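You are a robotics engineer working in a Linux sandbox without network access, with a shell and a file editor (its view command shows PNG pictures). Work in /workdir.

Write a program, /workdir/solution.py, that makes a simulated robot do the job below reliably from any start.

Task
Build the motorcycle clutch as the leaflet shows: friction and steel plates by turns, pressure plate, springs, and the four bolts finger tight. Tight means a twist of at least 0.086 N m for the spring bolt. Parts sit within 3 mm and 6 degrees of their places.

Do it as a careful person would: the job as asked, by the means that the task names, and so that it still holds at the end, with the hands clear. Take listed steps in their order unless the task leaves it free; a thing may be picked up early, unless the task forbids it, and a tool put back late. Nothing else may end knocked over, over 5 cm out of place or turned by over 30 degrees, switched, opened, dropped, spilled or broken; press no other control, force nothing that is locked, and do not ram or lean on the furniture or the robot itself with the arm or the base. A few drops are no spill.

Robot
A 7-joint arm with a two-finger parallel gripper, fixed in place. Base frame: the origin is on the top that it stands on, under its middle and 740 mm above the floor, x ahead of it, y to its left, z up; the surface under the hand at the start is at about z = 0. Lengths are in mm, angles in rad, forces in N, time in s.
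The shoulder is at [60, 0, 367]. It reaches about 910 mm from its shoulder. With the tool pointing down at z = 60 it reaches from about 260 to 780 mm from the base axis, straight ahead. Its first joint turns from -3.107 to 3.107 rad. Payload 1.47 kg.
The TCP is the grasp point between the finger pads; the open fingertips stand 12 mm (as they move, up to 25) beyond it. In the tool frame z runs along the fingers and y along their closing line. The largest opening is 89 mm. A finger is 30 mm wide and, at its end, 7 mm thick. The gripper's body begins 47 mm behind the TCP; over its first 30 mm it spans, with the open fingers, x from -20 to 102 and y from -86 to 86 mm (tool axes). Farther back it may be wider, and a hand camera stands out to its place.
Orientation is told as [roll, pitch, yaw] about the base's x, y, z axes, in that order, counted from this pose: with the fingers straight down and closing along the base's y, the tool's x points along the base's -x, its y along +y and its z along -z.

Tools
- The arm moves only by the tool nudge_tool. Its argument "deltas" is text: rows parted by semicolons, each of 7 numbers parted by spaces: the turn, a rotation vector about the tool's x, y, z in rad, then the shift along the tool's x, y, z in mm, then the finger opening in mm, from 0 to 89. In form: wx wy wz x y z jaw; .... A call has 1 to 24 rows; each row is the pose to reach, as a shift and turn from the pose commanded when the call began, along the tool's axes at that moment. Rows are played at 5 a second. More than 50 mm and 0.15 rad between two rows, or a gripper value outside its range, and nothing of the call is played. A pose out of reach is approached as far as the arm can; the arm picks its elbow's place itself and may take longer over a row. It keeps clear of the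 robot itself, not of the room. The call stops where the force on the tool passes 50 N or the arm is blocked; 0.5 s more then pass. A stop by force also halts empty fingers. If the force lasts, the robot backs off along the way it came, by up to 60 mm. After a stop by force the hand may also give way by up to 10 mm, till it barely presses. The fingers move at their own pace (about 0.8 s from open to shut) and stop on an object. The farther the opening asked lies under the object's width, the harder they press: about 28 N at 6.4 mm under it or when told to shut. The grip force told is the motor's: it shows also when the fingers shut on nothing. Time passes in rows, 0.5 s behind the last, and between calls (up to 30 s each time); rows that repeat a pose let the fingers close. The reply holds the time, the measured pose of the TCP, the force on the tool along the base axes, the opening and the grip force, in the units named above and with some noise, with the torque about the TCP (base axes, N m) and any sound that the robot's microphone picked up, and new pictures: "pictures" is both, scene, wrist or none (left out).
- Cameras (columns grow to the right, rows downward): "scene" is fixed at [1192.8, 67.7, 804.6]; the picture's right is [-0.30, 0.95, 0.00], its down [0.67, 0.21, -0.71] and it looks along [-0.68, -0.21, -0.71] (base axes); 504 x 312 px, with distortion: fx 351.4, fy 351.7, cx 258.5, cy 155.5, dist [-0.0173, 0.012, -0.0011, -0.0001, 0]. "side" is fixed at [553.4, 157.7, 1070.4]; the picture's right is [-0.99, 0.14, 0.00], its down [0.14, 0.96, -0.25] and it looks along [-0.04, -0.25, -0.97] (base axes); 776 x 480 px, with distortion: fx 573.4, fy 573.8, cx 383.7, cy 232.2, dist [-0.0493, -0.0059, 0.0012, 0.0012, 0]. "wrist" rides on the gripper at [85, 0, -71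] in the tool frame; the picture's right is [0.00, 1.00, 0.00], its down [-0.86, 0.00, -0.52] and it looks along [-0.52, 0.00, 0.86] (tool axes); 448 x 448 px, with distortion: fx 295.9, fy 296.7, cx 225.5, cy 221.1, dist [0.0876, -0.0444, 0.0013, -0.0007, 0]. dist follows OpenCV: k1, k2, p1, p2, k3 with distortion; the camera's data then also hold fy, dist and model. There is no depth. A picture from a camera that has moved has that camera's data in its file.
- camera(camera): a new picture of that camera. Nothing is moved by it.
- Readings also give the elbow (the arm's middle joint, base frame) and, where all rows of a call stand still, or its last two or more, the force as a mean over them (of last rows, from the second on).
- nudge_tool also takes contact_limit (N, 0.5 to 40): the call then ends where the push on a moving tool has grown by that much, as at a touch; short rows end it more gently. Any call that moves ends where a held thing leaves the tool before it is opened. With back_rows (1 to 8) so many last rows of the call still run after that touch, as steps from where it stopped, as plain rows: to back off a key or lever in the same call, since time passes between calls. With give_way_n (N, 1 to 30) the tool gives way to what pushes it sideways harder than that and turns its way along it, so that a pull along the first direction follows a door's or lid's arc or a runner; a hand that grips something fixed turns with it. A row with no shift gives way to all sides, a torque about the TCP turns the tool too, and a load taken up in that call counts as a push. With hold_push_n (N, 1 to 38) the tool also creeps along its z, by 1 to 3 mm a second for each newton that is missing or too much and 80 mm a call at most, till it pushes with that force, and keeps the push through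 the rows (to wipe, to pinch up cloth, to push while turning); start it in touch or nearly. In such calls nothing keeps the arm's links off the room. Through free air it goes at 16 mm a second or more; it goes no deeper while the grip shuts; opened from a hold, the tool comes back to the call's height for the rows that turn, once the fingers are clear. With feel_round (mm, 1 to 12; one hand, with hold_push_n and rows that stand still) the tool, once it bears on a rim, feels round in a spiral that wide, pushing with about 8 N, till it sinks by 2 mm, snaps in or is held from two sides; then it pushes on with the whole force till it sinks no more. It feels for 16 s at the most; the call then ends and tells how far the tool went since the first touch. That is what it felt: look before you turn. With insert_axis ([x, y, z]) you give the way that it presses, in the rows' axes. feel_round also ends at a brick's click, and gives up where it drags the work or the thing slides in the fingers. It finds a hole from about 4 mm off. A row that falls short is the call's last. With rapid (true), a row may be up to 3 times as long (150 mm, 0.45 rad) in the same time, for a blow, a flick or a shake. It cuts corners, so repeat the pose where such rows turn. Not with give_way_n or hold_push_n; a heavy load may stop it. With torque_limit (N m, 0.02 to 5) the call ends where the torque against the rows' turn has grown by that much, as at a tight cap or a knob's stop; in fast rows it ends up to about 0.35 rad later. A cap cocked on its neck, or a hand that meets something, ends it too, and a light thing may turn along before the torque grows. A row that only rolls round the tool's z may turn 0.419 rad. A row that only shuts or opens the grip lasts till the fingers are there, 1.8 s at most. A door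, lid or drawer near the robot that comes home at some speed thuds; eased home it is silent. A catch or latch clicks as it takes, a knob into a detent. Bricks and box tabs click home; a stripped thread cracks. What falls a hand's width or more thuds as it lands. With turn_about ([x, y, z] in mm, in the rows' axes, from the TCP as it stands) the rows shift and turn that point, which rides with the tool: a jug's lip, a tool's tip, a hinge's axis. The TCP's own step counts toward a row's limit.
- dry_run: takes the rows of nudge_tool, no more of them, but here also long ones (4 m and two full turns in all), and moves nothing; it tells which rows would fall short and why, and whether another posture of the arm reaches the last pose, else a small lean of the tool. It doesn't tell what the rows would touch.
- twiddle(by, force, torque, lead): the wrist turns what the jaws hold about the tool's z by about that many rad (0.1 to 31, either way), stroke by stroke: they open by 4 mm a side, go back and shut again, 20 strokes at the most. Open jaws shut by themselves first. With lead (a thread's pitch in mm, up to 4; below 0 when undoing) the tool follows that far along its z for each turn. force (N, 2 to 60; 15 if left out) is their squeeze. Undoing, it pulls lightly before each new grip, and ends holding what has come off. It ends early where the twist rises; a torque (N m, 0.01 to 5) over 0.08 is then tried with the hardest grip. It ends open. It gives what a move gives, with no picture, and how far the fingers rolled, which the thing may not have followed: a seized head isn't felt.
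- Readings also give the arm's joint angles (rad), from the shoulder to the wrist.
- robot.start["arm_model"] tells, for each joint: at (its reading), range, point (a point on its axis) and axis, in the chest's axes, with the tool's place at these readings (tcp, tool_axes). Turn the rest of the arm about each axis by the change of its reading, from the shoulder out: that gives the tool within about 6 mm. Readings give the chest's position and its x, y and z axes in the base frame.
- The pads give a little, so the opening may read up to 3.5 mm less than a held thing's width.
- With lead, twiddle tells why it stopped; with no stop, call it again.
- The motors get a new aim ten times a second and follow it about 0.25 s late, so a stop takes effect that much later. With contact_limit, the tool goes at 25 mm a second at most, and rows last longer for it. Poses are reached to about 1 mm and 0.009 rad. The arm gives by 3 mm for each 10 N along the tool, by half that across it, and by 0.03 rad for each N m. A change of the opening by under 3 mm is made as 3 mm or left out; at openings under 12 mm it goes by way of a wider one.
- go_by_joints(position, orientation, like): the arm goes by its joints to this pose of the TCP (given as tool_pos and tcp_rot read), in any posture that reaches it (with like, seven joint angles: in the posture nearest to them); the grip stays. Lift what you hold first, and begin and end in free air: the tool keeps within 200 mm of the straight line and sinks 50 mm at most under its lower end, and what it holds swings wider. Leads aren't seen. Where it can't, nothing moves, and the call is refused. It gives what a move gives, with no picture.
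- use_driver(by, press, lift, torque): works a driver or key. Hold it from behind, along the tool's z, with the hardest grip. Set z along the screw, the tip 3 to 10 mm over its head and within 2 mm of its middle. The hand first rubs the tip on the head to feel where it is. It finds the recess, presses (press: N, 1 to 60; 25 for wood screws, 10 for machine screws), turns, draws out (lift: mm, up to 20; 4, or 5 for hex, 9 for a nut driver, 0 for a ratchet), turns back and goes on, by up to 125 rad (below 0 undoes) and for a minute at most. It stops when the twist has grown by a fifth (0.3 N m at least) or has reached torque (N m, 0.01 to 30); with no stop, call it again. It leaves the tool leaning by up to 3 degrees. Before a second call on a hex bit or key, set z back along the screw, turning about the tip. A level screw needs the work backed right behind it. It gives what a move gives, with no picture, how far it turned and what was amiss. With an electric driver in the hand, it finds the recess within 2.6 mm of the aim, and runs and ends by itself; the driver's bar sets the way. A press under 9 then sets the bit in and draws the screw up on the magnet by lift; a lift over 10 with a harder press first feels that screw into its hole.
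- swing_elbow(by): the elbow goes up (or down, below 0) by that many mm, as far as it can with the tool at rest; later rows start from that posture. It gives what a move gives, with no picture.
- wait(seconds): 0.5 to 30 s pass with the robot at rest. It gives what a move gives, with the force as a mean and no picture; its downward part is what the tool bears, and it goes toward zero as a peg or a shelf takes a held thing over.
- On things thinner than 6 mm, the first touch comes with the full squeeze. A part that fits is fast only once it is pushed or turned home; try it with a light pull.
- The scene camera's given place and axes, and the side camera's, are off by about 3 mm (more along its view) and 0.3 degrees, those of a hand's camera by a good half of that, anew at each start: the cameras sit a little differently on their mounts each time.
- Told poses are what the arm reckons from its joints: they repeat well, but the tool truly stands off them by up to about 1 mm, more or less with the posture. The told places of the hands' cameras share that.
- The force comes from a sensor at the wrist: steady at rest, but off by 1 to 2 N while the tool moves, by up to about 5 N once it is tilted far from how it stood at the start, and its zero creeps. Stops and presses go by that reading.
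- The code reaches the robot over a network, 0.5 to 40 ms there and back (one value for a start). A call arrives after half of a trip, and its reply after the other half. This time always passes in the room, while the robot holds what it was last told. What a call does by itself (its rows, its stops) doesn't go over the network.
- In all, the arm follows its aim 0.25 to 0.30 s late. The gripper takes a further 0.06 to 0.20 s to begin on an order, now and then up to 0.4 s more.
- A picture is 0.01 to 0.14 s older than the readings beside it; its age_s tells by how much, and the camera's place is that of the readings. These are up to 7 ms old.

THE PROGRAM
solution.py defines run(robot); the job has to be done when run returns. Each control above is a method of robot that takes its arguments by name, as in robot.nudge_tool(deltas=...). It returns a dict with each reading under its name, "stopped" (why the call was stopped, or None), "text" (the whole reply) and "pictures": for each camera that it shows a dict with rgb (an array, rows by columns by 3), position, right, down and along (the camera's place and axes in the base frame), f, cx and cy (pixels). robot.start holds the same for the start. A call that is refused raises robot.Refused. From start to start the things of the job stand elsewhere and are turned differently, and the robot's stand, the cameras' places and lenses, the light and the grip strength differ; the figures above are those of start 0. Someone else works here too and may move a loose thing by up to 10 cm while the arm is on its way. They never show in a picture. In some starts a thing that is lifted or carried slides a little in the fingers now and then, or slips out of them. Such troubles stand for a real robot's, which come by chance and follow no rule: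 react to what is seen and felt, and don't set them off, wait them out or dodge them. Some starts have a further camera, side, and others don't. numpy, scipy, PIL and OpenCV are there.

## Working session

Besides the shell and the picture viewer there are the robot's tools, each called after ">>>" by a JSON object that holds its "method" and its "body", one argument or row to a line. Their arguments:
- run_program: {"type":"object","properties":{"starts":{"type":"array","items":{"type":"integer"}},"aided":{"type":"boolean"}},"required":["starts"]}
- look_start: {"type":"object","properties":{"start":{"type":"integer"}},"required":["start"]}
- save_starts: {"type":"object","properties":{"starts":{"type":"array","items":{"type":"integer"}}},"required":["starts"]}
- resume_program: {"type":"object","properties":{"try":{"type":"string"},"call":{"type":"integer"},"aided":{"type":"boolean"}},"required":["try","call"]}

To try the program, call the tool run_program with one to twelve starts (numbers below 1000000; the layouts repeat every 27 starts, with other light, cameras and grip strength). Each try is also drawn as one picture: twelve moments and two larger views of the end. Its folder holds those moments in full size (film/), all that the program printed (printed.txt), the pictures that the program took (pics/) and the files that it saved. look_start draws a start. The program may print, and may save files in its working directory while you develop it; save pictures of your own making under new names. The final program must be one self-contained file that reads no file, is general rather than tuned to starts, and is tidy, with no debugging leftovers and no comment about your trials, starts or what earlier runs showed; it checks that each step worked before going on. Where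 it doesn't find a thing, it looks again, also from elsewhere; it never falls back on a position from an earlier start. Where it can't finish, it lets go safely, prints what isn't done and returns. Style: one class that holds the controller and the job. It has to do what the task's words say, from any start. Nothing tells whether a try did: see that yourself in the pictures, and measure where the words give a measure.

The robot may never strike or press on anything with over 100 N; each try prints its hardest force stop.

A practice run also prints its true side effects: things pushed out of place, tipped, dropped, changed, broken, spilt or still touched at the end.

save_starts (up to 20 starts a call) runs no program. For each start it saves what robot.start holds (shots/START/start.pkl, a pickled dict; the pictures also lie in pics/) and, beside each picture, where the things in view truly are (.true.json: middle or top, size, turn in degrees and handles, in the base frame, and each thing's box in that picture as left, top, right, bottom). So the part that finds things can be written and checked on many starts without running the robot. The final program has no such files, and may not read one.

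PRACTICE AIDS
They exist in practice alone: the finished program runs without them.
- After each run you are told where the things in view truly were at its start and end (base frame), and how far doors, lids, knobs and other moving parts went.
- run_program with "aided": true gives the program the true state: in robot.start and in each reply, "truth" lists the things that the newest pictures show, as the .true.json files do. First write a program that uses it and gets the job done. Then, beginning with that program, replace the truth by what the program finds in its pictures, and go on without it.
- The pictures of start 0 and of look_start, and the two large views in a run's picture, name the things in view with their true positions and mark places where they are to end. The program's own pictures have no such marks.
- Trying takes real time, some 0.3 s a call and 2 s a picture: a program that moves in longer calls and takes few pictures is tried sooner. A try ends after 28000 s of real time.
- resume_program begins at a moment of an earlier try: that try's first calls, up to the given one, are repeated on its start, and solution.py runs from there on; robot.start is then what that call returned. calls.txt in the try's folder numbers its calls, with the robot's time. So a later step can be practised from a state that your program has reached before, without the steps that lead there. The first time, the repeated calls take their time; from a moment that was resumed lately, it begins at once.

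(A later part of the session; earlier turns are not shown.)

```bash
cd /workdir; sed -n 1,420p src/e_job.py
```

```text
# ---------------------------------------------------------------- the robot and its job

CRUISE = 135
BALKS = 2  # after so many setbacks with one grip, the part is set down and taken anew
SHELVED = -9  # the quality given to a part that cannot be got at
STEPS = [Record(kind=of_kind, seat=frame(spot)) for of_kind, spot in
         [(RINGS[k % 2], Z * (51 + 2.3 * k)) for k in range(7)] + [(PRESSURE, Z * 75.5)]
         + [(SPRING, post + 86.5 * Z) for post in POSTS] + [(BOLT, post + POST_TOP * Z) for post in POSTS]]
THREAD, TIGHT = 6, 0.086
# For each part: its height over the posts where it would meet them, how much lower it is surely on
# them, the heights at which it may be let go, and how far over its seat it may seem when it is in it.
HEIGHTS = {'friction plate': Record(entry=1.5, release=(74, 92), doubt=3.5),
           'steel plate': Record(entry=1, release=(74, 92), doubt=3.5),
           'pressure plate': Record(entry=4, caught=2, release=(88, 98.6), doubt=3),
           'spring': Record(entry=10.5, caught=5, release=(89, 103), doubt=6),
           'bolt': Record(entry=10.6, caught=2, release=(103.5, 104), doubt=2.5)}
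HOPS = [0 * Z] + [carry(spin(Z * k * 2.4), X) * 0.62 * np.sqrt(k + 1) for k in range(1, 15)]


class Setback(Exception):
    """A step did not work out."""


def without(things, *left_out):
    return [one for one in things if not any(one is other for other in left_out)]


def same_place(part, other):
    """Whether two sightings are too near each other to be of two parts."""
    alike = (part.kind in SMALL) == (other.kind in SMALL)
    return alike and norm((part.pose - other.pose)[:2, 3]) < (12 if part.kind in SMALL else 25)


class ClutchBuilder:
    def __init__(self, robot):
        self.robot, self.arm = robot, make_arm(robot.start)
        self.mount, self.white = np.zeros(6), np.ones(3)  # the wrist camera's misplacement and colour cast
        self.stand = thing(STAND, frame())
        self.basket = self.bench = self.leaflet = self.racks = None
        self.fixed, self.loose, self.fitted, self.todo = [self.stand], [], [], list(STEPS)
        self.ready, self.opening = False, 89
        self.held = self.grip = None  # the held part in the hand's frame; the hand's pose as it took it
        self.pending = None  # the step whose part has been let go but not yet checked
        self.trail = None  # where a search begins
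        self.failed, self.phantoms = [], []  # grasps already tried; sightings that came to nothing
        self.setbacks = self.balks = 0
        self.note(robot.start)

    # ------------------------------------------------------------ moving

    def note(self, reply):
        self.hand = frame(reply['tool_pos'])
        self.hand[:3, :3] = Rotation.from_euler('xyz', reply['tcp_rot']).as_matrix() * [-1, 1, -1]
        self.angles, self.width = np.array(reply['joint angles']), reply['gripper_width']

    def call(self, control, **arguments):
        reply = getattr(self.robot, control)(**arguments)
        self.note(reply)
        if self.held and self.width < 8:
            name, self.trail, self.held = self.held.kind.name, (self.hand @ self.held.pose)[:3, 3], None
            if not self.over_basket(self.trail):
                self.pending = None
            raise Setback(f'the {name} slipped out of the fingers')
        return reply

    def nudge(self, steps, **options):
        rows = ('%.4f %.4f %.4f %.3f %.3f %.3f %.1f' % (*step[3:], *step[:3], self.opening) for step in steps)
        return self.call('nudge_tool', deltas='; '.join(rows), **options)

    def glide(self, goal, pace=30, **options):
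        """Goes straight to a pose at so many mm a row; tells why it stopped short, if it did."""
        step = offset(self.hand, goal)
        rows = min(24, int(max(norm(step[:3]) / pace, norm(step[3:]) / 0.12)) + 1)
        return self.nudge([step * (k + 1) / rows for k in range(rows)], **options)['stopped']

    def move(self, goal, pace=30, **options):
        stopped = self.glide(goal, pace, **options)
        if stopped or norm(offset(self.hand, goal)[:3]) > 5:
            raise Setback(f'a move fell short: {stopped}')

    def settle(self, goal, **options):
        """Takes up the joints' play till the fingertips are right at a pose."""
        for share in (1, 0.6, 0.5, 0.5, 0.5, 0.5):
            error = offset(self.hand @ frame(25 * Z), goal @ frame(25 * Z))
            if norm(error[:2]) < 0.45 and abs(error[2]) < 0.8 and norm(error[3:]) < 0.015:
                return
            if self.glide(moved(self.hand, share * offset(self.hand, goal)), **options):
                return

    def roll(self, angle):
        """Turns the hand about its own axis."""
        rows = int(abs(angle) / 0.4) + 1
        return self.nudge([np.r_[0, 0, 0, 0, 0, angle * (k + 1) / rows] for k in range(rows)])

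    def set_opening(self, opening):
        if opening != self.opening:
            self.opening = opening
            self.nudge([np.zeros(6)] * 4)

    def things(self):
        return self.fixed + self.fitted + self.loose

    def over_basket(self, spot, margin=0):
        return norm((spot - place_of(self.basket))[:2]) < 64 + margin

    def screens(self):
        """What may hide a loose part."""
        return [self.stand, self.basket, self.leaflet] + self.fitted if self.basket else []

    def clearance(self, pose, opening, things, held=None):
        """The hand's least distance from things and the bench, with more asked of its upper parts."""
        points = outline(opening, held)
        margins, points = np.clip(-points[:, 2] / 12, 0, 15), carry(pose, points)
        bench = np.where(margins > 0, points[:, 2] - BOARD, 30)
        return (np.minimum(gaps(points, things), bench) - margins).min()

    def arm_is_clear(self, angles):
        joints = arm_pose(self.arm, angles)[1]
        points = np.vstack([np.linspace(joints[2], joints[4], 7), joints[6]])
        grown = points[:, None] + 60 * np.vstack([np.eye(3), -np.eye(3)])
        return gaps(grown, self.fixed).min() > 0 and grown[..., 2].min() > 30

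    def posture(self, pose):
        angles = arm_angles(self.arm, pose)
        return angles if angles is not None and self.arm_is_clear(angles) else None

    def way_up(self, pose, opening, things, held=None):
        """A pose above everything on the bench with a free straight way from this one, or None.

        What could roll off the bench is lifted away from its edge.
        """
        rise = CRUISE - carry(pose, outline(opening, held))[:, 2].min()
        if rise <= 0:
            return pose
        outward = (pose[:3, 3] - self.arm.points[0]) * [1, 1, 0]
        outward /= norm(outward)
        back = -pose[:3, 2] / max(-pose[2, 2], 0.6)
        ways = [Z, back * [1, 1, 0] + Z, Z + 0.8 * outward, Z - 0.6 * outward]
        if held and held.kind in SMALL and carry(inv(self.bench.pose), pose[:3, 3])[1] > 190:
            ways.insert(0, Z - 0.8 * self.bench.pose[:3, 1])
        enough = min(0.5, self.clearance(pose, opening, things, held) - 0.5)
        for way in ways:
            steps = [frame(way * rise * share) @ pose for share in (0.1, 0.25, 0.45, 0.7, 1)]
            if (all(self.clearance(step, opening, things, held) > enough for step in steps)
                    and self.posture(steps[-1]) is not None):
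                return steps[-1]
        return None

    def swing(self, goal):
        """Goes by the joints between two poses in free air; a refused way is followed by a high one."""
        end, things, points = self.posture(goal), self.things(), outline(self.width, self.held)
        if end is None:
            raise Setback('a pose is out of reach')

        def room(angles):
            pose = arm_pose(self.arm, angles)[0]
            return min(self.clearance(pose, self.width, things, self.held), carry(pose, points)[:, 2].min() - 75)

        def surcharge(way, _):
            legs = zip([self.angles] + way.stops, way.stops)
            path = [step for a, b in legs for step in np.linspace(a, b, 15)[1:]]
            least, ends = min(map(room, path)), min(15, room(self.angles), room(end))
            if least < min(ends - 2, 5) or not all(map(self.arm_is_clear, path[2:])):
                return np.inf
            return 2 * max(0, ends - least)

        for choice in (slice(None), slice(-1, None)):
            way = cheapest(joint_ways(self.angles, end)[choice], surcharge)
            if way and all(self.take_posture(angles) for angles in way.stops):
                return
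        raise Setback('there is no free way')

    def take_posture(self, angles, splits=2):
        """Goes to a posture, in shorter legs if need be; tells whether the arm found a way."""
        pose = arm_pose(self.arm, angles)[0]
        turn = Rotation.from_matrix(pose[:3, :3] * [-1, 1, -1]).as_euler('xyz')
        try:
            stopped = self.call('go_by_joints', position=pose[:3, 3].tolist(), orientation=turn.tolist(),
                                like=angles.tolist())['stopped']
        except self.robot.Refused:
            stops = ((self.angles + angles) / 2, angles)
            return splits > 0 and all(self.take_posture(stop, splits - 1) for stop in stops)
        if stopped:
            raise Setback(f'a move fell short: {stopped}')
        return True

    def rise(self):
        """Takes the hand up into free air."""
        pose = self.way_up(self.hand, self.width, self.things(), self.held)
        if pose is not self.hand:
            self.move(frame(Z * 100) @ self.hand if pose is None else pose)

    def travel(self, goal):
        """Goes up, over and down to a pose."""
        above = self.way_up(goal, self.width, self.things(), self.held)
        if above is None:
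            raise Setback('there is no free way')
        self.rise()
        self.swing(above)
        if above is not goal:
            self.move(goal)

    def awkwardness(self, pose):
        """How far the hand is turned from its easiest way, with its camera on the far side."""
        azimuth = heading(pose[:3, 3] - self.arm.points[0])
        return abs((heading(pose[:3, 1]) - azimuth + 3 * pi / 2) % (2 * pi) - pi)

    # ------------------------------------------------------------ looking

    def look(self):
        reply = self.nudge([np.zeros(6)], pictures='wrist')
        return make_view(reply['pictures']['wrist'], self.hand, self.width, self.mount, self.white)

    def look_at(self, target, range_, slant, unlike=(), yaws=np.arange(12) * pi / 6):
        """Takes a picture of a spot, slanted by about that much and from a side unlike earlier views."""
        things, options = self.things(), []
        for yaw, lean in product(yaws, (-0.15, 0.1, 0.3, 0.55, 0.7, 0.85, 1.0)):
            pose = view_pose(target, range_, yaw, lean)
            gaze = pose[:3, :3] @ GAZE
            cost = 10 * abs(abs(lean - 0.55) - slant) + norm(offset(self.hand, pose)[3:]) + 2 * abs(lean)
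            cost += sum(30 * max(0, 0.75 - norm(gaze + towards(view, target))) for view in unlike)
            options.append(Record(pose=pose, cost=cost))

        def surcharge(option, _):
            eye = Record(pose=option.pose @ frame(CAMERA))
            blind = hidden(eye, target + 14 * np.array([X, -X, Y, -Y]), self.screens()).mean()
            angles = self.posture(option.pose) if self.clearance(option.pose, 89, things) > 4 else None
            if angles is None or self.way_up(option.pose, 89, things) is None:
                return np.inf
            return 25 * blind + arm_strain(angles)

        option = cheapest(options, surcharge)
        if option is None:
            raise Setback('there is no place to look from')
        self.rise()
        self.set_opening(89)
        self.travel(option.pose)
        return self.look()

    def locate_basket(self):
        """Finds the basket from high above, and with it the boards and racks that surround it."""
        self.glide(frame(Z * max(0, 400 - self.hand[2, 3])) @ self.hand)
        self.call('swing_elbow', by=300)
        for range_, azimuth in product((560, 480), (0, -0.5, 0.5)):
            basket = find_basket(self.look_at(carry(spin(Z * azimuth), X * 520), range_, 0, yaws=[azimuth + pi]))
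            if basket and basket.quality > 0.3:
                view = self.look_at(place_of(basket), 520, 0)
                basket = find_basket(view)
                if basket and basket.quality > 0.35:
                    break
        else:
            raise Setback('the basket is not to be seen')
        hub = np.median(sample(view.rgb, project(view, carry(basket.pose, arc(16, 70, 24)[:, :3]))), 0)
        self.white = self.white * hub / hub[1]
        view = self.look()
        self.basket, self.bench = basket, thing(GROUND, find_front(view, basket))
        self.leaflet = thing(LEAFLET, self.bench.pose @ frame(-120 * Y))
        self.fixed += [basket, self.leaflet, thing(WALL, self.bench.pose)]
        return view

    def locate_leaflet(self):
        """Finds the leaflet, which till then is taken to stand close behind the boards."""
        across = heading(self.bench.pose[:3, 1])
        for out in (-170, -130, -210):
            view = self.look_at(carry(self.bench.pose, out * Y), 520, 0, yaws=[across, across + pi])
            pose = find_leaflet(view, self.bench)
            if pose is not None:
                self.leaflet.pose = pose
                return

    def feel_height(self, azimuth):
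        """Touches a post with the shut fingers, which ties what is seen to the fingertips."""
        self.set_opening(0)
        top = carry(self.basket.pose, POSTS[0] + POST_TOP * Z)
        pose = grasp_pose(top, carry(spin(Z * azimuth), -Y), Z, 0 * Z, 0, -8, 0)
        self.travel(pose)
        if not self.glide(frame(-14 * Z) @ pose, 1, contact_limit=1.5):
            raise Setback('the basket is not to be felt')
        self.basket.pose[2, 3] = self.hand[2, 3] - fingertip(0) - POST_TOP
        self.move(frame(35 * Z) @ pose)
        self.set_opening(89)

    def calibrate_camera(self, first):
        views, spot = [first], place_of(self.basket) + 60 * Z
        azimuth = heading(spot - self.arm.points[0])
        self.feel_height(azimuth)
        for turn, lean, range_ in ((0, 0.5, 260), (0, 0.05, 180), (1.4, 0.1, 195), (2.6, 0, 210),
                                   (-1.4, 0.1, 195), (-2.6, 0, 210)):
            pose = view_pose(spot, range_, azimuth + pi + turn, lean)
            if self.posture(pose) is not None and self.clearance(pose, 89, self.fixed) > 4:
                self.travel(pose)
                views.append(self.look())
        basket, self.mount = calibrate(self.basket, views)
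        if basket.quality < 0.58:
            raise Setback('the views of the basket do not agree')
        self.bench.pose = basket.pose @ spin(Z * offset(self.basket.pose, self.bench.pose)[5])
        self.basket.pose = basket.pose
        self.racks = thing(RACKS, self.bench.pose)
        self.fixed.append(self.racks)

    def survey(self):
        """Takes a first look at the plates on the boards and the small parts about their rack."""
        for spot in carry(self.bench.pose, [(-260, 60, 18), (260, 60, 18)]):
            views = [self.look_at(spot, 400, 0)]
            self.take_stock(find_plates(views, PLATES, spot[2], self.screens()), views, 0.27)
        for spot in carry(self.bench.pose, [(-110, 180, 14), (110, 180, 14)]):
            views = [self.look_at(spot, 300, 0)]
            self.take_stock(find_small(views, SMALL, spot, 260, self.screens()), views, 0.17)

    def take_stock(self, parts, views, least):
        """Adds those of some sighted parts that are really there to the loose ones; gives them."""
        fresh = []
        for part in sorted(parts, key=lambda part: -part.quality):
            if (part.quality > least and not any(same_place(part, other) for other in fresh)
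                    and self.can_rest(part, views) and is_borne_out(part, views, self.screens())):
                fresh.append(part)
        self.loose = [known for known in self.loose if not any(same_place(known, part) for part in fresh)] + fresh
        return fresh

    def can_rest(self, part, views):
        """Whether a part can be where it seems: within reach, on something, and not sunk into it."""
        spot, points = place_of(part), carry(part.pose, part.kind.edges[:, :3])
        along, out, _ = carry(inv(self.bench.pose), spot)
        solid, doubt = [self.bench, *self.screens()], 4 if len(views) > 1 else 9
        rests = solid + [self.racks] + [other for other in self.loose if not same_place(part, other)]
        if abs(along) > 560 or not -260 < out < 290 or distance(spot + 75 * Z, self.stand) < 0:
            return False
        if part.kind is PRESSURE:
            underside = np.vstack([arc(radius, -3, 16)[:, :3] for radius in (10, 22, 34, 46)])
            points = np.vstack([points, carry(part.pose, underside)])
        if part.kind in PLATES:
            return gaps(points, rests).min() < doubt and np.mean(gaps(points, solid) < -3.5) < 0.1
        if part.kind is BOLT and distance(carry(part.pose, 6 * Z), self.racks) < 0:
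            return False
        return gaps(np.array([spot - 6 * Z, spot - 12 * Z]), rests).min() < doubt and gaps(spot[None], solid)[0] > 3.5

    def lacks(self, of_kind):
        at_hand = sum(part.kind is of_kind and part.quality > SHELVED for part in self.loose)
        return at_hand < sum(step.kind is of_kind for step in self.todo)

    def search_for(self, of_kind, least):
        """Looks for a part that is unaccounted for: where it was last, and then ever farther from there."""
        spots = list(carry(self.bench.pose, [0 * Z, *product((-330, -120, 120, 330), (-60, 60, 190), [0])]))
        others, views = self.screens(), []
        for spot in sorted(spots + [self.trail] * 2, key=lambda spot: norm((spot - self.trail)[:2])):
            heights = [85, 14] if self.over_basket(spot) else [14, 85][:1 + self.over_basket(spot, 90)]
            spot, views = np.r_[spot[:2], heights[0]], views[-1:]
            try:
                for _ in range(2):
                    views = views[-1:] + [self.look_at(spot, 270 if of_kind in SMALL else 350, 0.35, views)]
            except Setback as trouble:
                print(f'A spot is left out of the search: {trouble}.')
                continue
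            if of_kind in SMALL:
                finders = [partial(find_small, views, [of_kind], np.r_[spot[:2], z], 190, others) for z in heights]
            else:
                finders = [partial(find_plates, views, PLATES, 14, others)]
                finders += [partial(find_askew, views, of_kind, max(z, 35), others) for z in heights]
            for finder in finders:
                parts = [part for part in finder() if part.kind is of_kind
                         and not any(same_place(part, other) for other in self.loose + self.phantoms)]
                self.take_stock(parts, views, least)
                if not self.lacks(of_kind):
                    return

    def inspect(self, part, least):
        """Looks closely at a known part, and at small ones round it; None if it is not there."""
        spot, small, others = place_of(part), part.kind in SMALL, self.screens()
        part.quality = SHELVED
        views = [self.look_at(spot, 190 if small else 260, 0.45 if small else 0.2)]
        if small or tilt(part.pose) > 0.06 or spot[2] > 25:
            views.append(self.look_at(spot, 190 if small else 260, 0.45, views))
        if small:
            parts = find_small(views, SMALL, spot, 60, others)
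            parts.append(refine(search(part, views, [3, 3, 3, 0.1, 0.1, 0.1], others), views, LYING, others))
        else:
            parts = [refine(search(part, views, [8, 8, 6, 0.1, 0.1, 0.15], others), views, LYING, others)]
        self.loose, self.trail = without(self.loose, part), spot
        found = [other for other in self.take_stock(parts, views, least)
                 if other.kind is part.kind and norm(place_of(other) - spot) < 25]
        if not found:
            self.phantoms.append(part)
        return best_of(found)

    def urgency(self, part):
        """Parts that are clearly seen, lie askew or lie on others come first; outlying ones come last."""
        x, y, z = place_of(part) - place_of(self.basket)
        return part.quality + tilt(part.pose) / 4 + max(0, z - 22) / 20 - max(0, np.hypot(x, y) - 260) / 200

    def find(self, of_kind):
        """The next loose part of a kind, freshly seen; faint sightings count only when clear ones fail."""
        for least in (0.31, 0.25) if of_kind in SMALL else (0.36, 0.3):
            for _ in range(6):
                if self.lacks(of_kind):
                    self.search_for(of_kind, 0.87 * least)
                known = [part for part in self.loose if part.kind is of_kind]
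                if not known:
                    break
                part = self.inspect(max(known, key=self.urgency), least)
                if part:
                    return part
            self.phantoms = []
        self.setbacks += 3
        raise Setback(f'no {of_kind.name} is to be seen')

    # ------------------------------------------------------------ planning

    def open_steps(self, of_kind):
        """The steps that a part may serve; the posts that a slanted hand gets at most easily come last."""
        if of_kind in PLATES:
            return self.todo[:1]
        easy = self.bench.pose[:3, 1] + 0.3 * place_of(self.basket) / norm(place_of(self.basket))
        return sorted((step for step in self.todo if step.kind is of_kind),
                      key=lambda step: (self.basket.pose @ step.seat)[:3, 3] @ easy)

    def plan_release(self, held, width, budget=np.inf, least_room=0.8):
        """The step that a held part is to serve, and where the hand lets it go: as low as there is room."""
        of_kind, things, steps = held.kind, self.fixed + self.fitted, self.open_steps(held.kind)
```

```bash
cd /workdir; sed -n 421,808p src/e_job.py
```

```text
        turns = of_kind.order if of_kind in PLATES else 24
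        rises = np.arange(*HEIGHTS[of_kind.name].release, 1.5) - steps[0].seat[2, 3]
        flips = (0, pi) if of_kind is SPRING else (pi * (of_kind in RINGS and held.pose[2, 2] > 0),)
        options = []
        for (rank, step), k, flip in product(enumerate(steps), range(turns), flips):
            seat = step.seat @ spin(Z * 2 * pi * k / turns) @ spin(X * flip)
            pose = self.basket.pose @ seat @ inv(held.pose)
            cost = 1.5 * self.awkwardness(pose) + 12 * max(0, tilt(pose) - 0.8) + 6 * rank
            if pose[2, 2] < -0.22 and cost < budget:
                options.append(Record(cost=cost, step=step, seat=seat, pose=pose))

        def surcharge(option, _):
            for rise in rises:
                pose = frame(Z * rise) @ option.pose
                room = min(self.clearance(pose, opening, things) for opening in (width, width + 7))
                if room > least_room:
                    break
            else:
                return np.inf
            angles, option.rise = self.posture(pose), rise
            over = frame(Z * (125 - option.seat[2, 3])) @ option.pose
            if (angles is None or self.clearance(over, width, things) < 0.5
                    or self.way_up(over, width, things) is None):
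                return np.inf
            return arm_strain(angles) + (rise - rises[0]) / 3 + max(0, 2.5 - room) * (4 if of_kind is BOLT else 1)

        return cheapest(options, surcharge)

    def plan_grasp(self, part, for_seat, least_room=0.5):
        """The best way to take a part, either so that it can be seated or only to move it."""
        things, options = without(self.things(), part), grasps(part)
        if for_seat and part.kind is BOLT:
            options = [option for option in options if option.pose[:3, 2] @ part.pose[:3, 2] < -0.28]
        for option in options:
            repeats = sum(norm(offset(pose, option.pose) / np.repeat([30, 0.5], 3)) < 1 for pose in self.failed)
            option.cost += self.awkwardness(option.pose) + 8 * repeats

        def surcharge(option, budget):
            backs = np.arange(0, option.depth - option.least + 0.1, 0.5)
            tips = np.vstack([outline(opening) for opening in (option.opening, option.width)])
            tips = tips[tips[:, 2] > 12] - backs[:, None, None] * Z
            free = gaps(carry(option.pose, tips), [self.bench]).min(1)
            if free[-1] < 0:
                return np.inf
            back = backs[np.argmax(free >= 0)]
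            pose = option.pose = option.pose @ frame(-Z * back)
            option.touch, option.depth = free[0] < 1, option.depth - back
            angles = self.posture(pose)
            if angles is None:
                return np.inf
            room = min(self.clearance(pose @ frame(-Z * out), option.opening, things) for out in (0, 12, 30, 60))
            cost = back + 1.5 * max(0, 4 - room)
            if room < least_room or cost > budget:
                return np.inf
            held, before = thing(part.kind, inv(pose) @ part.pose), pose @ frame(-Z * 60)
            if (self.posture(before) is None or self.way_up(before, option.opening, things) is None
                    or self.way_up(frame(Z * 16) @ pose, option.width, things, held) is None):
                return np.inf
            cost += arm_strain(angles)
            if not for_seat:
                return cost
            release = self.plan_release(held, option.width, 2 * (budget - cost))
            return cost + release.total / 2 if release else np.inf

        return cheapest(options, surcharge)

    # ------------------------------------------------------------ handling

    def pick(self, part, plan):
        """Closes in on a part by sight, grips it and lifts it."""
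        self.failed.append(plan.pose)
        hold, others = inv(plan.pose) @ part.pose, self.screens()
        self.rise()
        self.set_opening(plan.opening)
        self.travel(plan.pose @ frame(-Z * 60))
        for back in (25, 8):
            view = self.look()
            seen = track(part, view, [3, 3, 3, 0, 0, 0], others)
            if seen.quality < 0.15 and sightings(part, [view], others):
                raise Setback(f'the {part.kind.name} has moved')
            part.pose = seen.pose
            goal = frame((part.pose - plan.pose @ hold)[:3, 3]) @ plan.pose
            self.move(goal @ frame(-Z * back), 15, contact_limit=6)
        self.settle(goal @ frame(-Z * 8))
        self.glide(goal @ frame(Z * 2 * plan.touch), 1.5, contact_limit=2)
        held, self.grip = thing(part.kind, inv(self.hand) @ part.pose), self.hand
        held.pose[1, 3] = hold[1, 3]
        self.set_opening(0)
        if abs(self.width - plan.width) > 3:
            raise Setback(f'the fingers missed the {part.kind.name}')
        crooked = self.width > plan.width + 1.5
        self.held, self.loose, self.balks = held, without(self.loose, part), BALKS * crooked
        self.move(frame(Z * 16) @ self.hand, 8)

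    def measure_held(self, view, play=4):
        """Finds the part in the fingers, where it may have slid."""
        part = thing(self.held.kind, view.hand @ self.held.pose)
        seen = track(part, view, [play] * 3 + [0.1 * (part.kind in PLATES)] * 3)
        self.held = thing(seen.kind, inv(view.hand) @ seen.pose)
        self.held.quality = seen.quality
        return seen

    def sight_basket(self, view, *others):
        """The basket's pose as it seems from the arm's present posture; a level view tells no depth."""
        pose = refine(self.basket, [view], [1.5, 1.5, 1, 0.001, 0.001, 0.005], self.fitted + list(others)).pose
        return at_range_of(self.basket.pose, pose, view.pose[:3, 2]) if view.pose[2, 2] > -0.5 else pose

    def aim(self, seat, play=4):
        """Sights the held part and the basket in one picture; gives the hand's pose with the part seated."""
        view = self.look()
        part = self.measure_held(view, play)
        return self.sight_basket(view, part) @ seat @ inv(self.held.pose)

    def release(self):
        self.held = None
        self.set_opening(self.width + 7)
        self.move(self.hand @ frame(-Z * 12), 6)
        self.move(frame(Z * 20) @ self.hand, 10)

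    def place(self):
        """Brings the held part over its seat, lowers it as far as the fingers can go and lets it go."""
        of_kind = self.held.kind
        self.measure_held(self.look())
        planner = partial(self.plan_release, self.held, self.width)
        plan = self.balks < BALKS and (planner() or of_kind in SMALL and planner(least_room=-0.7))
        if not plan:
            self.set_down()
            raise Setback(f'the {of_kind.name} has to be taken anew')
        self.pending = Record(step=plan.step, tight=False)
        above = POST_TOP + HEIGHTS[of_kind.name].entry - plan.seat[2, 3]
        self.travel(frame(Z * (above + 22)) @ plan.pose)
        self.move(frame(Z * (above + 5)) @ self.aim(plan.seat), 10, contact_limit=5)
        goal = self.aim(plan.seat, 1 if of_kind is BOLT else 4)
        if of_kind in RINGS:
            self.move(frame(Z * (plan.rise + 5)) @ goal, 5, contact_limit=4)
            if not self.glide(frame(Z * plan.rise) @ goal, 2, contact_limit=3):
                self.settle(frame(Z * plan.rise) @ goal, contact_limit=3)
        else:
            self.feel_in(goal, above, plan.rise - 2 * (of_kind is BOLT))
        self.release()

    def feel_in(self, goal, above, rise):
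        """Lowers the held part onto the posts; where it meets a rim, tries again a little to the side."""
        clear = above + 2
        for hop in HOPS:
            pose = frame(hop) @ goal
            self.settle(frame(Z * clear) @ pose)
            stopped = self.glide(frame(Z * rise) @ pose, 1.5, contact_limit=2.5)
            height = (self.hand - goal)[2, 3]
            if not stopped or height < above - HEIGHTS[self.held.kind.name].caught:
                return
            clear = max(above + 2, height + 3)
            self.move(frame(Z * (clear - height + 0.5)) @ self.hand)
        raise Setback(f'the {self.held.kind.name} does not go in')

    def set_down(self):
        """Lays the held part on a free place of the boards: a plate flat, a bolt so that it can be seated next."""
        of_kind, things, self.pending = self.held.kind, self.things(), None
        rows, level = ((140, -20), 16) if of_kind in RINGS else ((60,), BOARD)
        axis, options = (self.grip @ self.held.pose)[:3, 2], []
        grip = spin(np.cross(axis * np.sign(axis[2]), Z) * (of_kind in PLATES)) @ self.grip
        pitches = both_ways(0.7, 1.3) if of_kind is BOLT and axis[2] < -0.6 else [0]
        for along, out, k, pitch in product((-340, -260, -185, 185, 260, 340), rows, range(12), pitches):
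            pose = spin(Z * k * pi / 6) @ grip @ spin(Y * pitch)
            part = pose @ self.held.pose
            lowest = carry(pose, outline(self.width, self.held))[:, 2].min()
            pose = frame([*(carry(self.bench.pose, [along, out, 0]) - part[:3, 3])[:2], level + 5 - lowest]) @ pose
            cost = self.awkwardness(pose) + abs(norm(pose[:2, 3]) - 500) / 40 + 30 * abs(pitch)
            if pose[2, 2] < -0.5:
                options.append(Record(pose=pose, cost=cost + 100 * (of_kind is BOLT and part[2, 2] < -0.6)))

        def surcharge(option, _):
            angles, laid = self.posture(option.pose), option.pose @ self.held.pose
            if (angles is None or self.clearance(option.pose, self.width, things, self.held) < 1
                    or self.way_up(option.pose, self.width, things, self.held) is None):
                return np.inf
            crowding = sum(max(0, 130 - norm(place_of(part) - laid[:3, 3])) for part in self.loose)
            cost = arm_strain(angles) + crowding / 4
            if of_kind is not BOLT:
                return cost
            lying = frame([*laid[:2, 3], BOARD + 9.3]) @ leaning(BOLT_LEAN, heading(laid[:3, 2]))
            retake = self.plan_grasp(thing(BOLT, lying), True, least_room=3)
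            return cost + (retake.total if retake else 40)

        option = cheapest(options, surcharge)
        if option is None:
            raise Setback(f'there is no place for the {of_kind.name}')
        self.travel(option.pose)
        self.lay()

    def lay(self):
        """Lowers the held part till it touches, and lets it go."""
        self.glide(frame(-Z * 22) @ self.hand, 1.5, contact_limit=2)
        self.loose.append(thing(self.held.kind, self.hand @ self.held.pose))
        self.release()

    def draw_in(self):
        """Shifts an outlying ring, which only a slanted pinch could reach, to where it can be taken squarely."""
        along = (inv(self.bench.pose) @ self.hand @ self.held.pose)[0, 3]
        way = -self.bench.pose[:3, 0] * np.sign(along)
        for span in (155, 125, 95) if abs(along) > 280 else ():
            poses = [frame(way * step) @ self.hand for step in np.linspace(0, span, 8)]
            if (min(self.clearance(pose, self.width, self.things(), self.held) for pose in poses) > 1
                    and self.clearance(frame(-Z * 16) @ poses[-1], self.width + 7, self.loose, self.held) > 5):
                self.move(poses[-1], 15, contact_limit=5)
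                self.lay()
                return

    def coax(self, ring):
        """Turns a ring that hangs on the hub or the basket's rim with a fingertip, so that it drops in."""
        askew = (heading((inv(self.basket.pose) @ ring.pose)[:3, 0]) + pi / 8) % (pi / 4) - pi / 8
        mend = frame([*place_of(self.basket)[:2], 0], -Z * askew) @ frame(-place_of(ring) * [1, 1, 0])
        options = []
        for k, side in product(range(8), (1, -1)):
            way = ring.pose[:3, :3] @ carry(spin(Z * k * pi / 4), X)
            point, closing = place_of(ring) + way * (44 if ring.kind is STEEL else 50), way * [side, side, 0]
            pose = grasp_pose(point, closing / norm(closing), Z, 0 * Z, 0, -8, 0)
            options.append(Record(pose=pose, cost=self.awkwardness(pose) - point[2]))

        def surcharge(option, _):
            room = min(self.clearance(pose, 0, self.fixed) for pose in (option.pose, mend @ option.pose))
            return np.inf if room < 1 or self.posture(option.pose) is None else 0

        option = cheapest(options, surcharge)
        if option is None:
            raise Setback(f'there is no way to reach the {ring.kind.name}')
        self.rise()
        self.set_opening(0)
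        self.travel(option.pose)
        self.loose, self.pending = without(self.loose, ring), Record(step=self.todo[0], tight=False)
        if self.glide(frame(-Z * 14) @ option.pose, 1, contact_limit=3):
            self.nudge([np.zeros(6)] * 3, hold_push_n=6)
            self.glide(mend @ self.hand, 2, hold_push_n=6)
        self.move(frame(Z * 40) @ self.hand, 10)

    def run_down(self, bolt):
        """Turns a bolt that stands in a post down to its seat; gives the hand's pose on its head."""
        way = carry(spin(Z * heading(place_of(bolt) - self.arm.points[0])), -Y)
        pose = grasp_pose(place_of(bolt) + 11 * Z, way, Z, 0 * Z, 0, 7.5, 14)
        self.rise()
        self.set_opening(24)
        self.travel(frame(Z * 25) @ pose)
        pose = self.sight_basket(self.look(), bolt) @ inv(self.basket.pose) @ pose
        lowest = self.basket.pose[2, 3] + POST_TOP + 3.5 + fingertip(14)
        for _ in range(6):
            self.glide(pose @ spin(Z * offset(pose, self.hand)[5]), 3, contact_limit=3)
            reply = self.call('twiddle', by=13, force=15, torque=0.12, lead=1.0)
            self.opening = self.width
            pose[2, 3] = max(lowest, pose[2, 3] - reply['fingers rolled'] / (2 * pi))
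            if self.width < 5:
                raise Setback('the fingers lost the bolt')
            if reply['stopped']:
                return pose
        raise Setback('the bolt does not take its thread')

    def tighten(self, bolt):
        """Runs a bolt down, then turns it on in small steps till the wrist feels a firm twist."""
        pose = self.run_down(bolt)
        self.set_opening(24)
        self.roll(-2 - self.angles[6])
        self.settle(pose @ spin(Z * offset(pose, self.hand)[5]), contact_limit=3)
        rest = self.nudge([np.zeros(6)] * 2)['torque'][2]
        self.set_opening(0)
        twists = [0]
        for reserve in np.linspace(1.7, 1.15, 27):
            twists.append(self.roll(0.18)['torque'][2] - rest)
            if np.mean(twists[-2:]) > reserve * TIGHT:
                self.release()
                return
        self.release()
        raise Setback('the bolt does not get tight')

    # ------------------------------------------------------------ the job

    def sight_fitted(self, step):
        """Where a part that was let go over its seat has come to rest; None if it is not there."""
        seat, others, views = self.basket.pose @ step.seat, self.screens(), []
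        play = 0.6 if step.kind in SMALL else 1.5
        slack = np.array([play, play, 4, 0.06, 0.06, pi / step.kind.order * (step.kind is not SPRING)])
        for _ in range(3):
            view = self.look_at(seat[:3, 3], 170 if step.kind in SMALL else 210, 0.5, views)
            view.pose = self.basket.pose @ inv(self.sight_basket(view)) @ view.pose
            views.append(view)
            guesses = [search(thing(step.kind, frame(Z * rise) @ seat), views, slack, others, 200)
                       for rise in range(0, 29, 7)]
            part = refine(best_of(guesses), views, slack / 2, others)
            if step.kind in PLATES:
                flat = slack * [0.8, 0.8, 0.3, 0, 0, 1]
                flat = refine(search(thing(step.kind, seat), views, flat, others), views, flat / 2, others)
                part = flat if flat.quality > part.quality - 0.05 else part
            sure = len(views) > 1 or self.is_seated(part, step, THREAD * (step.kind is BOLT))
            if sure and part.quality > 0.25 and is_borne_out(part, views, others):
                return part
        return None

    def is_seated(self, part, step, play=0):
        x, y, z = (part.pose - self.basket.pose @ step.seat)[:3, 3]
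        level = tilt(part.pose) < (0.2 if part.kind in SMALL else 0.06)
        return level and np.hypot(x, y) < 2.5 and -3 < z < HEIGHTS[part.kind.name].doubt + play

    def prepare(self):
        self.fixed, self.basket, self.mount = [self.stand], None, np.zeros(6)
        first = self.locate_basket()
        self.locate_leaflet()
        self.calibrate_camera(first)
        self.ready = True
        self.start_afresh()
        self.survey()

    def fetch(self):
        """Takes up the next part."""
        step = self.todo[0]
        part = self.find(step.kind)
        if part.kind in PLATES and self.is_seated(part, step):
            self.loose, self.pending = without(self.loose, part), Record(step=step, tight=False)
            return
        plan = self.plan_grasp(part, True) or self.plan_grasp(part, False)
        if not plan and part.kind in RINGS and self.over_basket(place_of(part), -45):
            self.coax(part)
            return
        plan = plan or self.plan_grasp(part, False, least_room=-2)
        if not plan:
            part.quality, self.setbacks = SHELVED, self.setbacks + 2
            raise Setback(f'there is no way to take the {part.kind.name}')
        self.pick(part, plan)
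        if part.kind in RINGS and abs(self.held.pose[1, 2]) > 0.1:
            self.draw_in()

    def finish(self):
        """Makes sure that the part last let go is in its seat, and tightens it if it is a bolt."""
        step = self.pending.step
        part, seat = self.sight_fitted(step), self.basket.pose @ step.seat
        if step.kind is BOLT and not self.pending.tight and part and self.is_seated(part, step, THREAD):
            self.tighten(thing(BOLT, frame(Z * (part.pose - seat)[2, 3]) @ seat))
            self.pending.tight = True
            return
        self.pending = None
        if not (part and self.is_seated(part, step)):
            self.loose, self.trail = self.loose + [part] * bool(part), seat[:3, 3]
            raise Setback(f'the {step.kind.name} is not in its seat')
        self.fitted.append(thing(step.kind, seat))
        self.todo = without(self.todo, step)
        self.start_afresh()

    def start_afresh(self):
        """Forgets the troubles with the last part."""
        self.failed, self.phantoms, self.setbacks, self.trail = [], [], 0, carry(self.bench.pose, 170 * Y)

    def advance(self):
        if not self.held and self.opening == 0:
            self.set_opening(self.width + 7)
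        if not self.ready:
            self.prepare()
        elif self.held:
            self.place()
        elif self.pending:
            self.finish()
        else:
            self.fetch()

    def withdraw(self):
        """Lets go of what the hand holds and takes it clear."""
        if self.held:
            self.set_down()
        elif self.opening == 0:
            self.release()
        self.rise()

    def build(self):
        troubles = (Setback, self.robot.Refused)
        while self.todo and self.setbacks < 12:
            try:
                self.advance()
            except troubles as trouble:
                print(f'Setback: {trouble}.')
                self.setbacks, self.balks = self.setbacks + 1, self.balks + 1
        try:
            self.withdraw()
        except troubles as trouble:
            print(f'The hand is not clear: {trouble}.')
        if self.todo:
            print('Not fitted:', ', '.join(step.kind.name for step in self.todo))
        else:
            print('The clutch is built.')


def run(robot):
    ClutchBuilder(robot).build()
```

```bash
cd /workdir; ls runs/042_start127 | head -20; grep -n "" runs/042_start127/c.txt | sed -n 485,520p | cut -c1-260; cat dev/lg; cat dev/tail.py
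```

```text
c.txt
calls.txt
film
film.png
log.txt
pics
printed.txt
solution.py
state0.pkl
state103.pkl
state107.pkl
state119.pkl
state132.pkl
state136.pkl
state150.pkl
state164.pkl
state168.pkl
state186.pkl
state200.pkl
state204.pkl
485:485 <genexpr> swing go_by_joints  {'position': [451.2784446614669, -170.88726583095445, 174.21817478941693]} -> [451.0, -171.1, 174.4] [0.014, 0.0, 2.632] F [0.2, 0.3, -0.2] w 12.1 None
486:486 glide move nudge_tool 0.0023 -0.0015 0.0052 0.139 -0.551 16.393 0.0 {} -> [451.7, -170.4, 158.1] [0.009, -0.005, 2.62] F [0.0, 0.2, 0.0] w 12.1 None
487:487 look _look2 nudge_tool 0.0000 0.0000 0.0000 0.000 0.000 0.000 0.0 {'pictures': 'wrist'} -> [451.7, -170.4, 157.9] [0.009, -0.005, 2.62] F [-0.1, 0.3, -0.3] w 12.1 None
488:488 glide move nudge_tool  -0.0035 0.0084 -0.0065 -0.759 0.323 16.204 0.0 {'contact_limit': 5} -> [450.6, -170.4, 141.9] [0.014, 0.0, 2.629] F [0.2, 0.3, -0.2] w 12.1 None
489:489 look _look2 nudge_tool 0.0000 0.0000 0.0000 0.000 0.000 0.000 0.0 {'pictures': 'wrist'} -> [450.6, -170.4, 141.7] [0.014, 0.0, 2.629] F [0.2, 0.3, -0.1] w 12.1 None
490:490 glide settle nudge_tool 0.0022 0.0044 0.0034 -0.491 -0.296 2.847 0.0 {} -> [450.4, -170.3, 139.5] [0.009, 0.007, 2.628] F [0.2, 0.2, 0.2] w 12.1 None
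491:491 glide feel_in nudge_tool  -0.0028 -0.0026 0.0024 -0.329 -0.346 8.746 0.0 {'contact_limit': 2.5} -> [451.0, -170.7, 135.3] [0.009, 0.008, 2.628] F [1.6, -0.6, -0.9] w 12.1 stopped in row 4: the force on the tool changed by as much as was asked; the comm
492:492 glide move nudge_tool 0.0000 -0.0000 0.0000 0.032 0.036 -4.049 0.0 {} -> [449.6, -169.9, 140.4] [0.009, 0.005, 2.629] F [0.4, 0.4, -0.2] w 12.1 None
493:493 glide settle nudge_tool -0.0028 -0.0006 0.0034 -0.236 -0.524 1.545 0.0 {} -> [450.8, -169.6, 139.0] [0.014, 0.012, 2.62] F [0.1, -0.6, 0.9] w 12.1 None
494:494 glide settle nudge_tool 0.0013 -0.0045 -0.0034 -0.675 0.209 0.085 0.0 {} -> [450.5, -169.3, 139.8] [0.016, 0.004, 2.62] F [1.7, -1.5, 1.1] w 12.1 None
495:495 glide settle nudge_tool 0.0021 0.0003 -0.0028 -0.359 0.223 0.477 0.0 {} -> [450.2, -169.5, 139.8] [0.011, 0.008, 2.629] F [2.0, -1.5, 3.3] w 12.1 None
496:496 glide settle nudge_tool -0.0004 -0.0018 0.0017 -0.281 0.061 0.474 0.0 {} -> [450.2, -169.4, 139.7] [0.012, 0.008, 2.629] F [2.1, -1.8, 3.2] w 12.1 None
497:497 glide settle nudge_tool 0.0001 -0.0018 0.0017 -0.256 0.105 0.425 0.0 {} -> [450.3, -169.5, 139.7] [0.012, 0.008, 2.629] F [2.1, -1.7, 3.1] w 12.1 None
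498:498 glide settle nudge_tool 0.0001 -0.0018 0.0017 -0.325 0.086 0.424 0.0 {} -> [449.7, -169.3, 139.0] [0.012, 0.003, 2.62] F [2.8, -1.4, 2.8] w 12.1 None
499:499 glide feel_in nudge_tool  0.0002 0.0015 -0.0056 -0.046 -0.037 8.251 0.0 {'contact_limit': 2.5} -> [449.0, -169.3, 136.2] [0.012, -0.002, 2.62] F [1.5, -0.8, 0.6] w 12.1 stopped in row 3: the force on the tool changed by as much as was asked; the comman
500:500 glide move nudge_tool -0.0000 -0.0000 0.0000 -0.007 0.042 -3.500 0.0 {} -> [448.7, -168.7, 139.0] [0.014, -0.002, 2.62] F [1.4, -1.3, -0.7] w 12.1 None
501:501 glide settle nudge_tool 0.0022 0.0065 -0.0055 2.615 1.159 -0.189 0.0 {} -> [448.7, -170.1, 140.0] [0.005, 0.0, 2.629] F [-1.8, 2.1, 0.9] w 12.1 None
502:502 glide settle nudge_tool -0.0041 0.0026 0.0020 1.151 -0.027 0.480 0.0 {} -> [450.3, -170.7, 140.2] [0.01, 0.002, 2.631] F [-2.1, 2.4, 3.0] w 12.1 None
503:503 glide settle nudge_tool -0.0009 0.0012 0.0027 0.114 0.106 0.501 0.0 {} -> [450.4, -170.6, 140.1] [0.014, 0.005, 2.624] F [-1.7, 2.4, 2.7] w 12.1 None
504:504 glide settle nudge_tool 0.0011 -0.0003 -0.0008 0.094 0.172 0.453 0.0 {} -> [450.8, -171.0, 140.0] [0.014, 0.003, 2.624] F [-1.6, 3.0, 2.9] w 12.1 None
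505:505 glide settle nudge_tool 0.0011 0.0007 -0.0008 -0.177 0.098 0.401 0.0 {} -> [450.8, -171.0, 138.1] [0.014, 0.005, 2.624] F [-0.5, 2.2, 0.6] w 12.1 None
506:506 glide settle nudge_tool 0.0011 -0.0003 -0.0008 -0.173 0.111 -0.549 0.0 {} -> [450.6, -171.4, 138.5] [0.01, 0.005, 2.625] F [-0.4, 3.0, 0.4] w 12.1 None
507:507 glide feel_in nudge_tool  -0.0018 -0.0006 -0.0006 -0.415 -0.318 7.746 0.0 {'contact_limit': 2.5} -> [449.9, -170.2, 138.2] [0.005, -0.005, 2.627] F [-0.4, 0.5, 2.4] w 0.0 stopped in row 3: the force on the tool passed its limit at 72 N (the readings ar
508:508 set_opening advance nudge_tool  0.0000 0.0000 0.0000 0.000 0.000 0.000 7.0 {} -> [449.8, -169.4, 138.4] [0.004, 0.0, 2.625] F [-0.4, 0.9, 3.2] w 1.1 None
509:509 glide move nudge_tool -0.0000 -0.0000 0.0000 0.000 0.084 -20.996 7.0 {} -> [449.1, -169.6, 158.1] [0.005, -0.005, 2.625] F [-0.1, 0.6, -0.2] w 7.3 None
510:510 set_opening look_at nudge_tool  0.0000 0.0000 0.0000 0.000 0.000 0.000 89.0 {} -> [449.5, -169.9, 158.2] [0.005, -0.005, 2.625] F [0.2, 0.5, 0.0] w 88.9 None
511:511 <genexpr> swing go_by_joints  {'position': [448.06784878985036, -169.303064662324, 171.08395466225235]} -> [448.2, -169.1, 170.8] [0.003, 0.101, 2.623] F [0.0, 0.2, -0.2] w 88.9 None
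512:512 look _look2 nudge_tool 0.0000 0.0000 0.0000 0.000 0.000 0.000 89.0 {'pictures': 'wrist'} -> [448.4, -169.2, 170.9] [0.003, 0.101, 2.622] F [0.0, 0.2, -0.2] w 88.9 None
513:513 set_opening run_down nudge_tool  0.0000 0.0000 0.0000 0.000 0.000 0.000 24.0 {} -> [448.4, -169.2, 170.8] [0.003, 0.101, 2.624] F [0.1, 0.2, -0.3] w 23.5 None
514:514 <genexpr> swing go_by_joints  {'position': [451.7127626534095, -171.40737279130312, 160.03333337313086]} -> [451.6, -171.4, 159.7] [-0.003, -0.002, 2.732] F [0.1, 0.5, 0.0] w 23.5 None
515:515 glide move nudge_tool -0.0030 0.0020 0.0027 0.115 -0.026 4.196 24.0 {} -> [451.8, -171.1, 156.2] [0.003, 0.005, 2.732] F [0.2, 0.3, 0.2] w 23.5 None
516:516 look _look2 nudge_tool 0.0000 0.0000 0.0000 0.000 0.000 0.000 24.0 {'pictures': 'wrist'} -> [451.8, -171.2, 156.0] [0.003, 0.005, 2.73] F [0.3, 0.3, -0.1] w 23.5 None
517:517 glide run_down nudge_tool  0.0029 -0.0051 0.0000 -0.051 0.298 25.711 24.0 {'contact_limit': 3} -> [451.5, -171.6, 130.5] [-0.003, -0.002, 2.73] F [0.0, 0.0, -0.1] w 23.5 None
518:518 tighten g twiddle  {'by': 13, 'force': 15, 'torque': 0.12, 'lead': 1.0} -> [451.8, -171.2, 128.2] [0.009, -0.003, 2.286] F [0.1, 0.3, -0.1] w 18.7 None
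519:519 glide run_down nudge_tool 0.0089 0.0030 -0.0000 0.231 0.305 -0.018 18.7 {'contact_limit': 3} -> [451.6, -171.2, 128.1] [0.002, 0.0, 2.287] F [0.2, 0.4, -0.2] w 18.7 None
520:520 tighten g twiddle  {'by': 13, 'force': 15, 'torque': 0.12, 'lead': 1.0} -> [451.5, -170.7, 125.9] [0.007, -0.009, 1.845] F [0.1, 0.2, -0.2] w 18.7 None
#!/bin/sh
# print log of run N (prefix), cut
cat /workdir/runs/$1*/log.txt | grep -v '^  File\|^    [a-z~^]' | cut -c1-${2:-230}


# ---- development logging
import pickle as _pk, time as _t, traceback as _tb, os as _os, sys as _sys
np.set_printoptions(precision=1, suppress=True, linewidth=200)
_C = open('c.txt', 'w', buffering=1); _L = open('log.txt', 'w', buffering=1); _S = Record(n=0, calls=0, t0=_t.time(), t=0, truth=None, depth=0)
def log(*a): print('%4d %5.0f' % (_S.calls, _S.t), '  ' * _S.depth, *a, file=_L)
def _f(x):
    if isinstance(x, np.ndarray) and x.shape == (4, 4):
        return '<%.1f %.1f %.1f|y%.0f t%.1f>' % (*x[:3, 3], np.degrees(heading(x[:3, 1])) - 90, np.degrees(tilt(x)))
    if isinstance(x, Record):
        if hasattr(x, 'kind') and hasattr(x, 'seat'): return 'step'
        if hasattr(x, 'kind'): return '%s%sq%.2f' % (x.kind.name[:3], _f(x.pose), x.quality)
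        if hasattr(x, 'told'): return 'v%d' % x.n
        if hasattr(x, 'name'): return x.name
        return '{' + ' '.join('%s=%s' % (k, _f(v)) for k, v in vars(x).items()) + '}'
    if isinstance(x, (list, tuple)): return '[' + ' '.join(map(_f, x)) + ']'
    if isinstance(x, float): return '%.2f' % x
    return str(x)
class _Robot:
    def __init__(s, r): s.r = r; s.start = r.start; s.Refused = r.Refused
    def __getattr__(s, name):
        def call(**kw):
            _S.calls += 1
            try: d = getattr(s.r, name)(**kw)
            except Exception as e: log('REFUSED', name, e); raise
            _S.t = d.get('t', _S.t); _S.truth = d.get('truth', _S.truth); _S.last = d
            _print(_S.calls, _sys._getframe(3).f_code.co_name, _sys._getframe(4).f_code.co_name, name, (kw.get('deltas') or '').split(';')[-1], {k: v for k, v in kw.items() if k not in ('deltas', 'like', 'orientation')}, '->', d.get('tool_pos'), d.get('tcp_rot'), 'F', d.get('contact_force'), 'w', d.get('gripper_width'), d.get('stopped'), file=_C)
            if d.get('stopped') or name == 'twiddle' or 'sound' in d.get('text', '') or 'heard' in d.get('text', ''):
                log('*', name, (d.get('stopped') or '')[:60], d.get('tool_pos'), 'F', d.get('contact_force'), 'w', d.get('gripper_width'), {k: v for k, v in d.items() if k not in _KEYS and not k.startswith('stop')} or '')
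            if name == 'go_by_joints' and abs(np.array(d['joint angles']) - kw['like']).max() > .3: log('POSTURE', np.round(kw['like'], 2).tolist(), d['joint angles'])
            return d
        return call
_KEYS = ['t', 'tool_pos', 'tcp_rot', 'contact_force', 'torque', 'gripper_width', 'grip_force', 'joint angles', 'elbow', 'chest position', 'chest axes', 'stopped', 'text', 'pictures', 'truth', 'mean force', "joints allow a turn about the tool's z of"]
def _wrap(name, after=None):
    f = getattr(ClutchBuilder, name)
    def g(self, *a, **k):
        t = _t.process_time(); _S.depth += 1
        try: r = f(self, *a, **k)
        except Exception as e:
            _S.depth -= 1; log(name, 'RAISED', repr(e)); raise
        _S.depth -= 1
        if name == 'plan_release' and _sys._getframe(1).f_code.co_name == 'surcharge': return r
        log(name, '' if r is None else 'step' if name == 'place' else _f(r), _f(after(self)) if after else '', '(%.0fs)' % (_t.process_time() - t) if _t.process_time() - t > 3 else '')
        return r
    setattr(ClutchBuilder, name, g)
_look = ClutchBuilder.look
def _look2(self):
    v = _look(self); _S.n += 1; v.n = _S.n
    _pk.dump(dict(pic=_S.last['pictures']['wrist'], hand=self.hand, jaw=self.width, mount=self.mount, white=self.white, truth=_S.last.get('truth'), by=_sys._getframe(1).f_code.co_name,
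                  call=_S.calls, things=[(t.kind.name, t.pose.copy()) for t in self.things()], held=self.held and (self.held.kind.name, self.held.pose.copy())), open('v%03d.pkl' % _S.n, 'wb'))
    return v
ClutchBuilder.look = _look2
def _err(self):
    if not _S.truth or not self.held: return ''
    p = (self.hand @ self.held.pose)[:3, 3]; T = _S.truth['things'] if isinstance(_S.truth, dict) else _S.truth
    t = min(T, key=lambda t: norm(t['centre'] - p)); return 'true-est %s tilt %s' % (t['centre'] - p, t['tilt'])
for _n, _a in dict(locate_leaflet=lambda s: offset(s.bench.pose, s.leaflet.pose)[[0, 1, 5]] * [1, 1, 57.3], locate_basket=lambda s: [s.basket, s.bench], calibrate_camera=lambda s: [s.basket, s.mount * [1, 1, 1, 1e3, 1e3, 1e3]], survey=lambda s: s.loose,
                   inspect=None, search_for=lambda s: [t for t in s.loose if t.kind is s.todo[0].kind], coax=lambda s: s.hand, plan_grasp=None, plan_release=None, pick=lambda s: [s.width, s.held, s.angles], measure_held=lambda s: [s.held, s.width, 'v%d' % _S.n, _err(s)],
                   place=lambda s: [s.hand, getattr(s, 'short', 0), s.angles], tighten=lambda s: _S.tw, sight_fitted=lambda s: 'v%d' % _S.n, feel_in=lambda s: s.hand, set_down=lambda s: s.hand,  draw_in=lambda s: s.hand).items():
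    if hasattr(ClutchBuilder, _n): _wrap(_n, _a)
_fit = ClutchBuilder.advance
def _fit2(self):
    if self.ready and not self.held and not self.pending: log('=====', self.todo[0].kind.name, len(self.fitted))
    _pk.dump({k: v for k, v in vars(self).items() if k not in ('robot',)}, open('state%d.pkl' % _S.calls, 'wb'))
    return _fit(self)
ClutchBuilder.advance = _fit2
_roll = ClutchBuilder.roll
def _roll2(self, a):
    r = _roll(self, a); _S.tw = getattr(_S, 'tw', []) + [r['torque'][2]] if abs(a - .18) < .01 else []; return r
ClutchBuilder.roll = _roll2
_print = print
def print(*a, **k):
    if 'file' not in k: log('PRINT', *a); a = [str(x)[:60] for x in a]
    _print(*a, **k)
def run(robot):
    b = ClutchBuilder(_Robot(robot))
    try:
        if _os.path.exists('/workdir/dev/hook.py'): globals()['b'] = b; exec(open('/workdir/dev/hook.py').read(), globals())
        else: b.build()
    except Exception:
        _tb.print_exc(file=_L); _print('CRASH', _tb.format_exc()[-150:])
    _print('fitted', len(b.fitted), 'real', round(_t.time() - _S.t0))
def restore(b, f):
    st = _pk.load(open(f, 'rb'))
    K = {k.name: k for k in (BASKET, FRICTION, STEEL, PRESSURE, SPRING, BOLT, STAND, RACKS, GROUND, LEAFLET, WALL)}
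    for k in st:
        if k not in ('hand', 'angles', 'width'): setattr(b, k, st[k])
    for t in b.fixed + b.fitted + b.loose + b.todo + b.phantoms + [b.bench] + ([b.held] if b.held else []): t.kind = K[t.kind.name]
    b.racks = [t for t in b.fixed if t.kind is RACKS][0]
```

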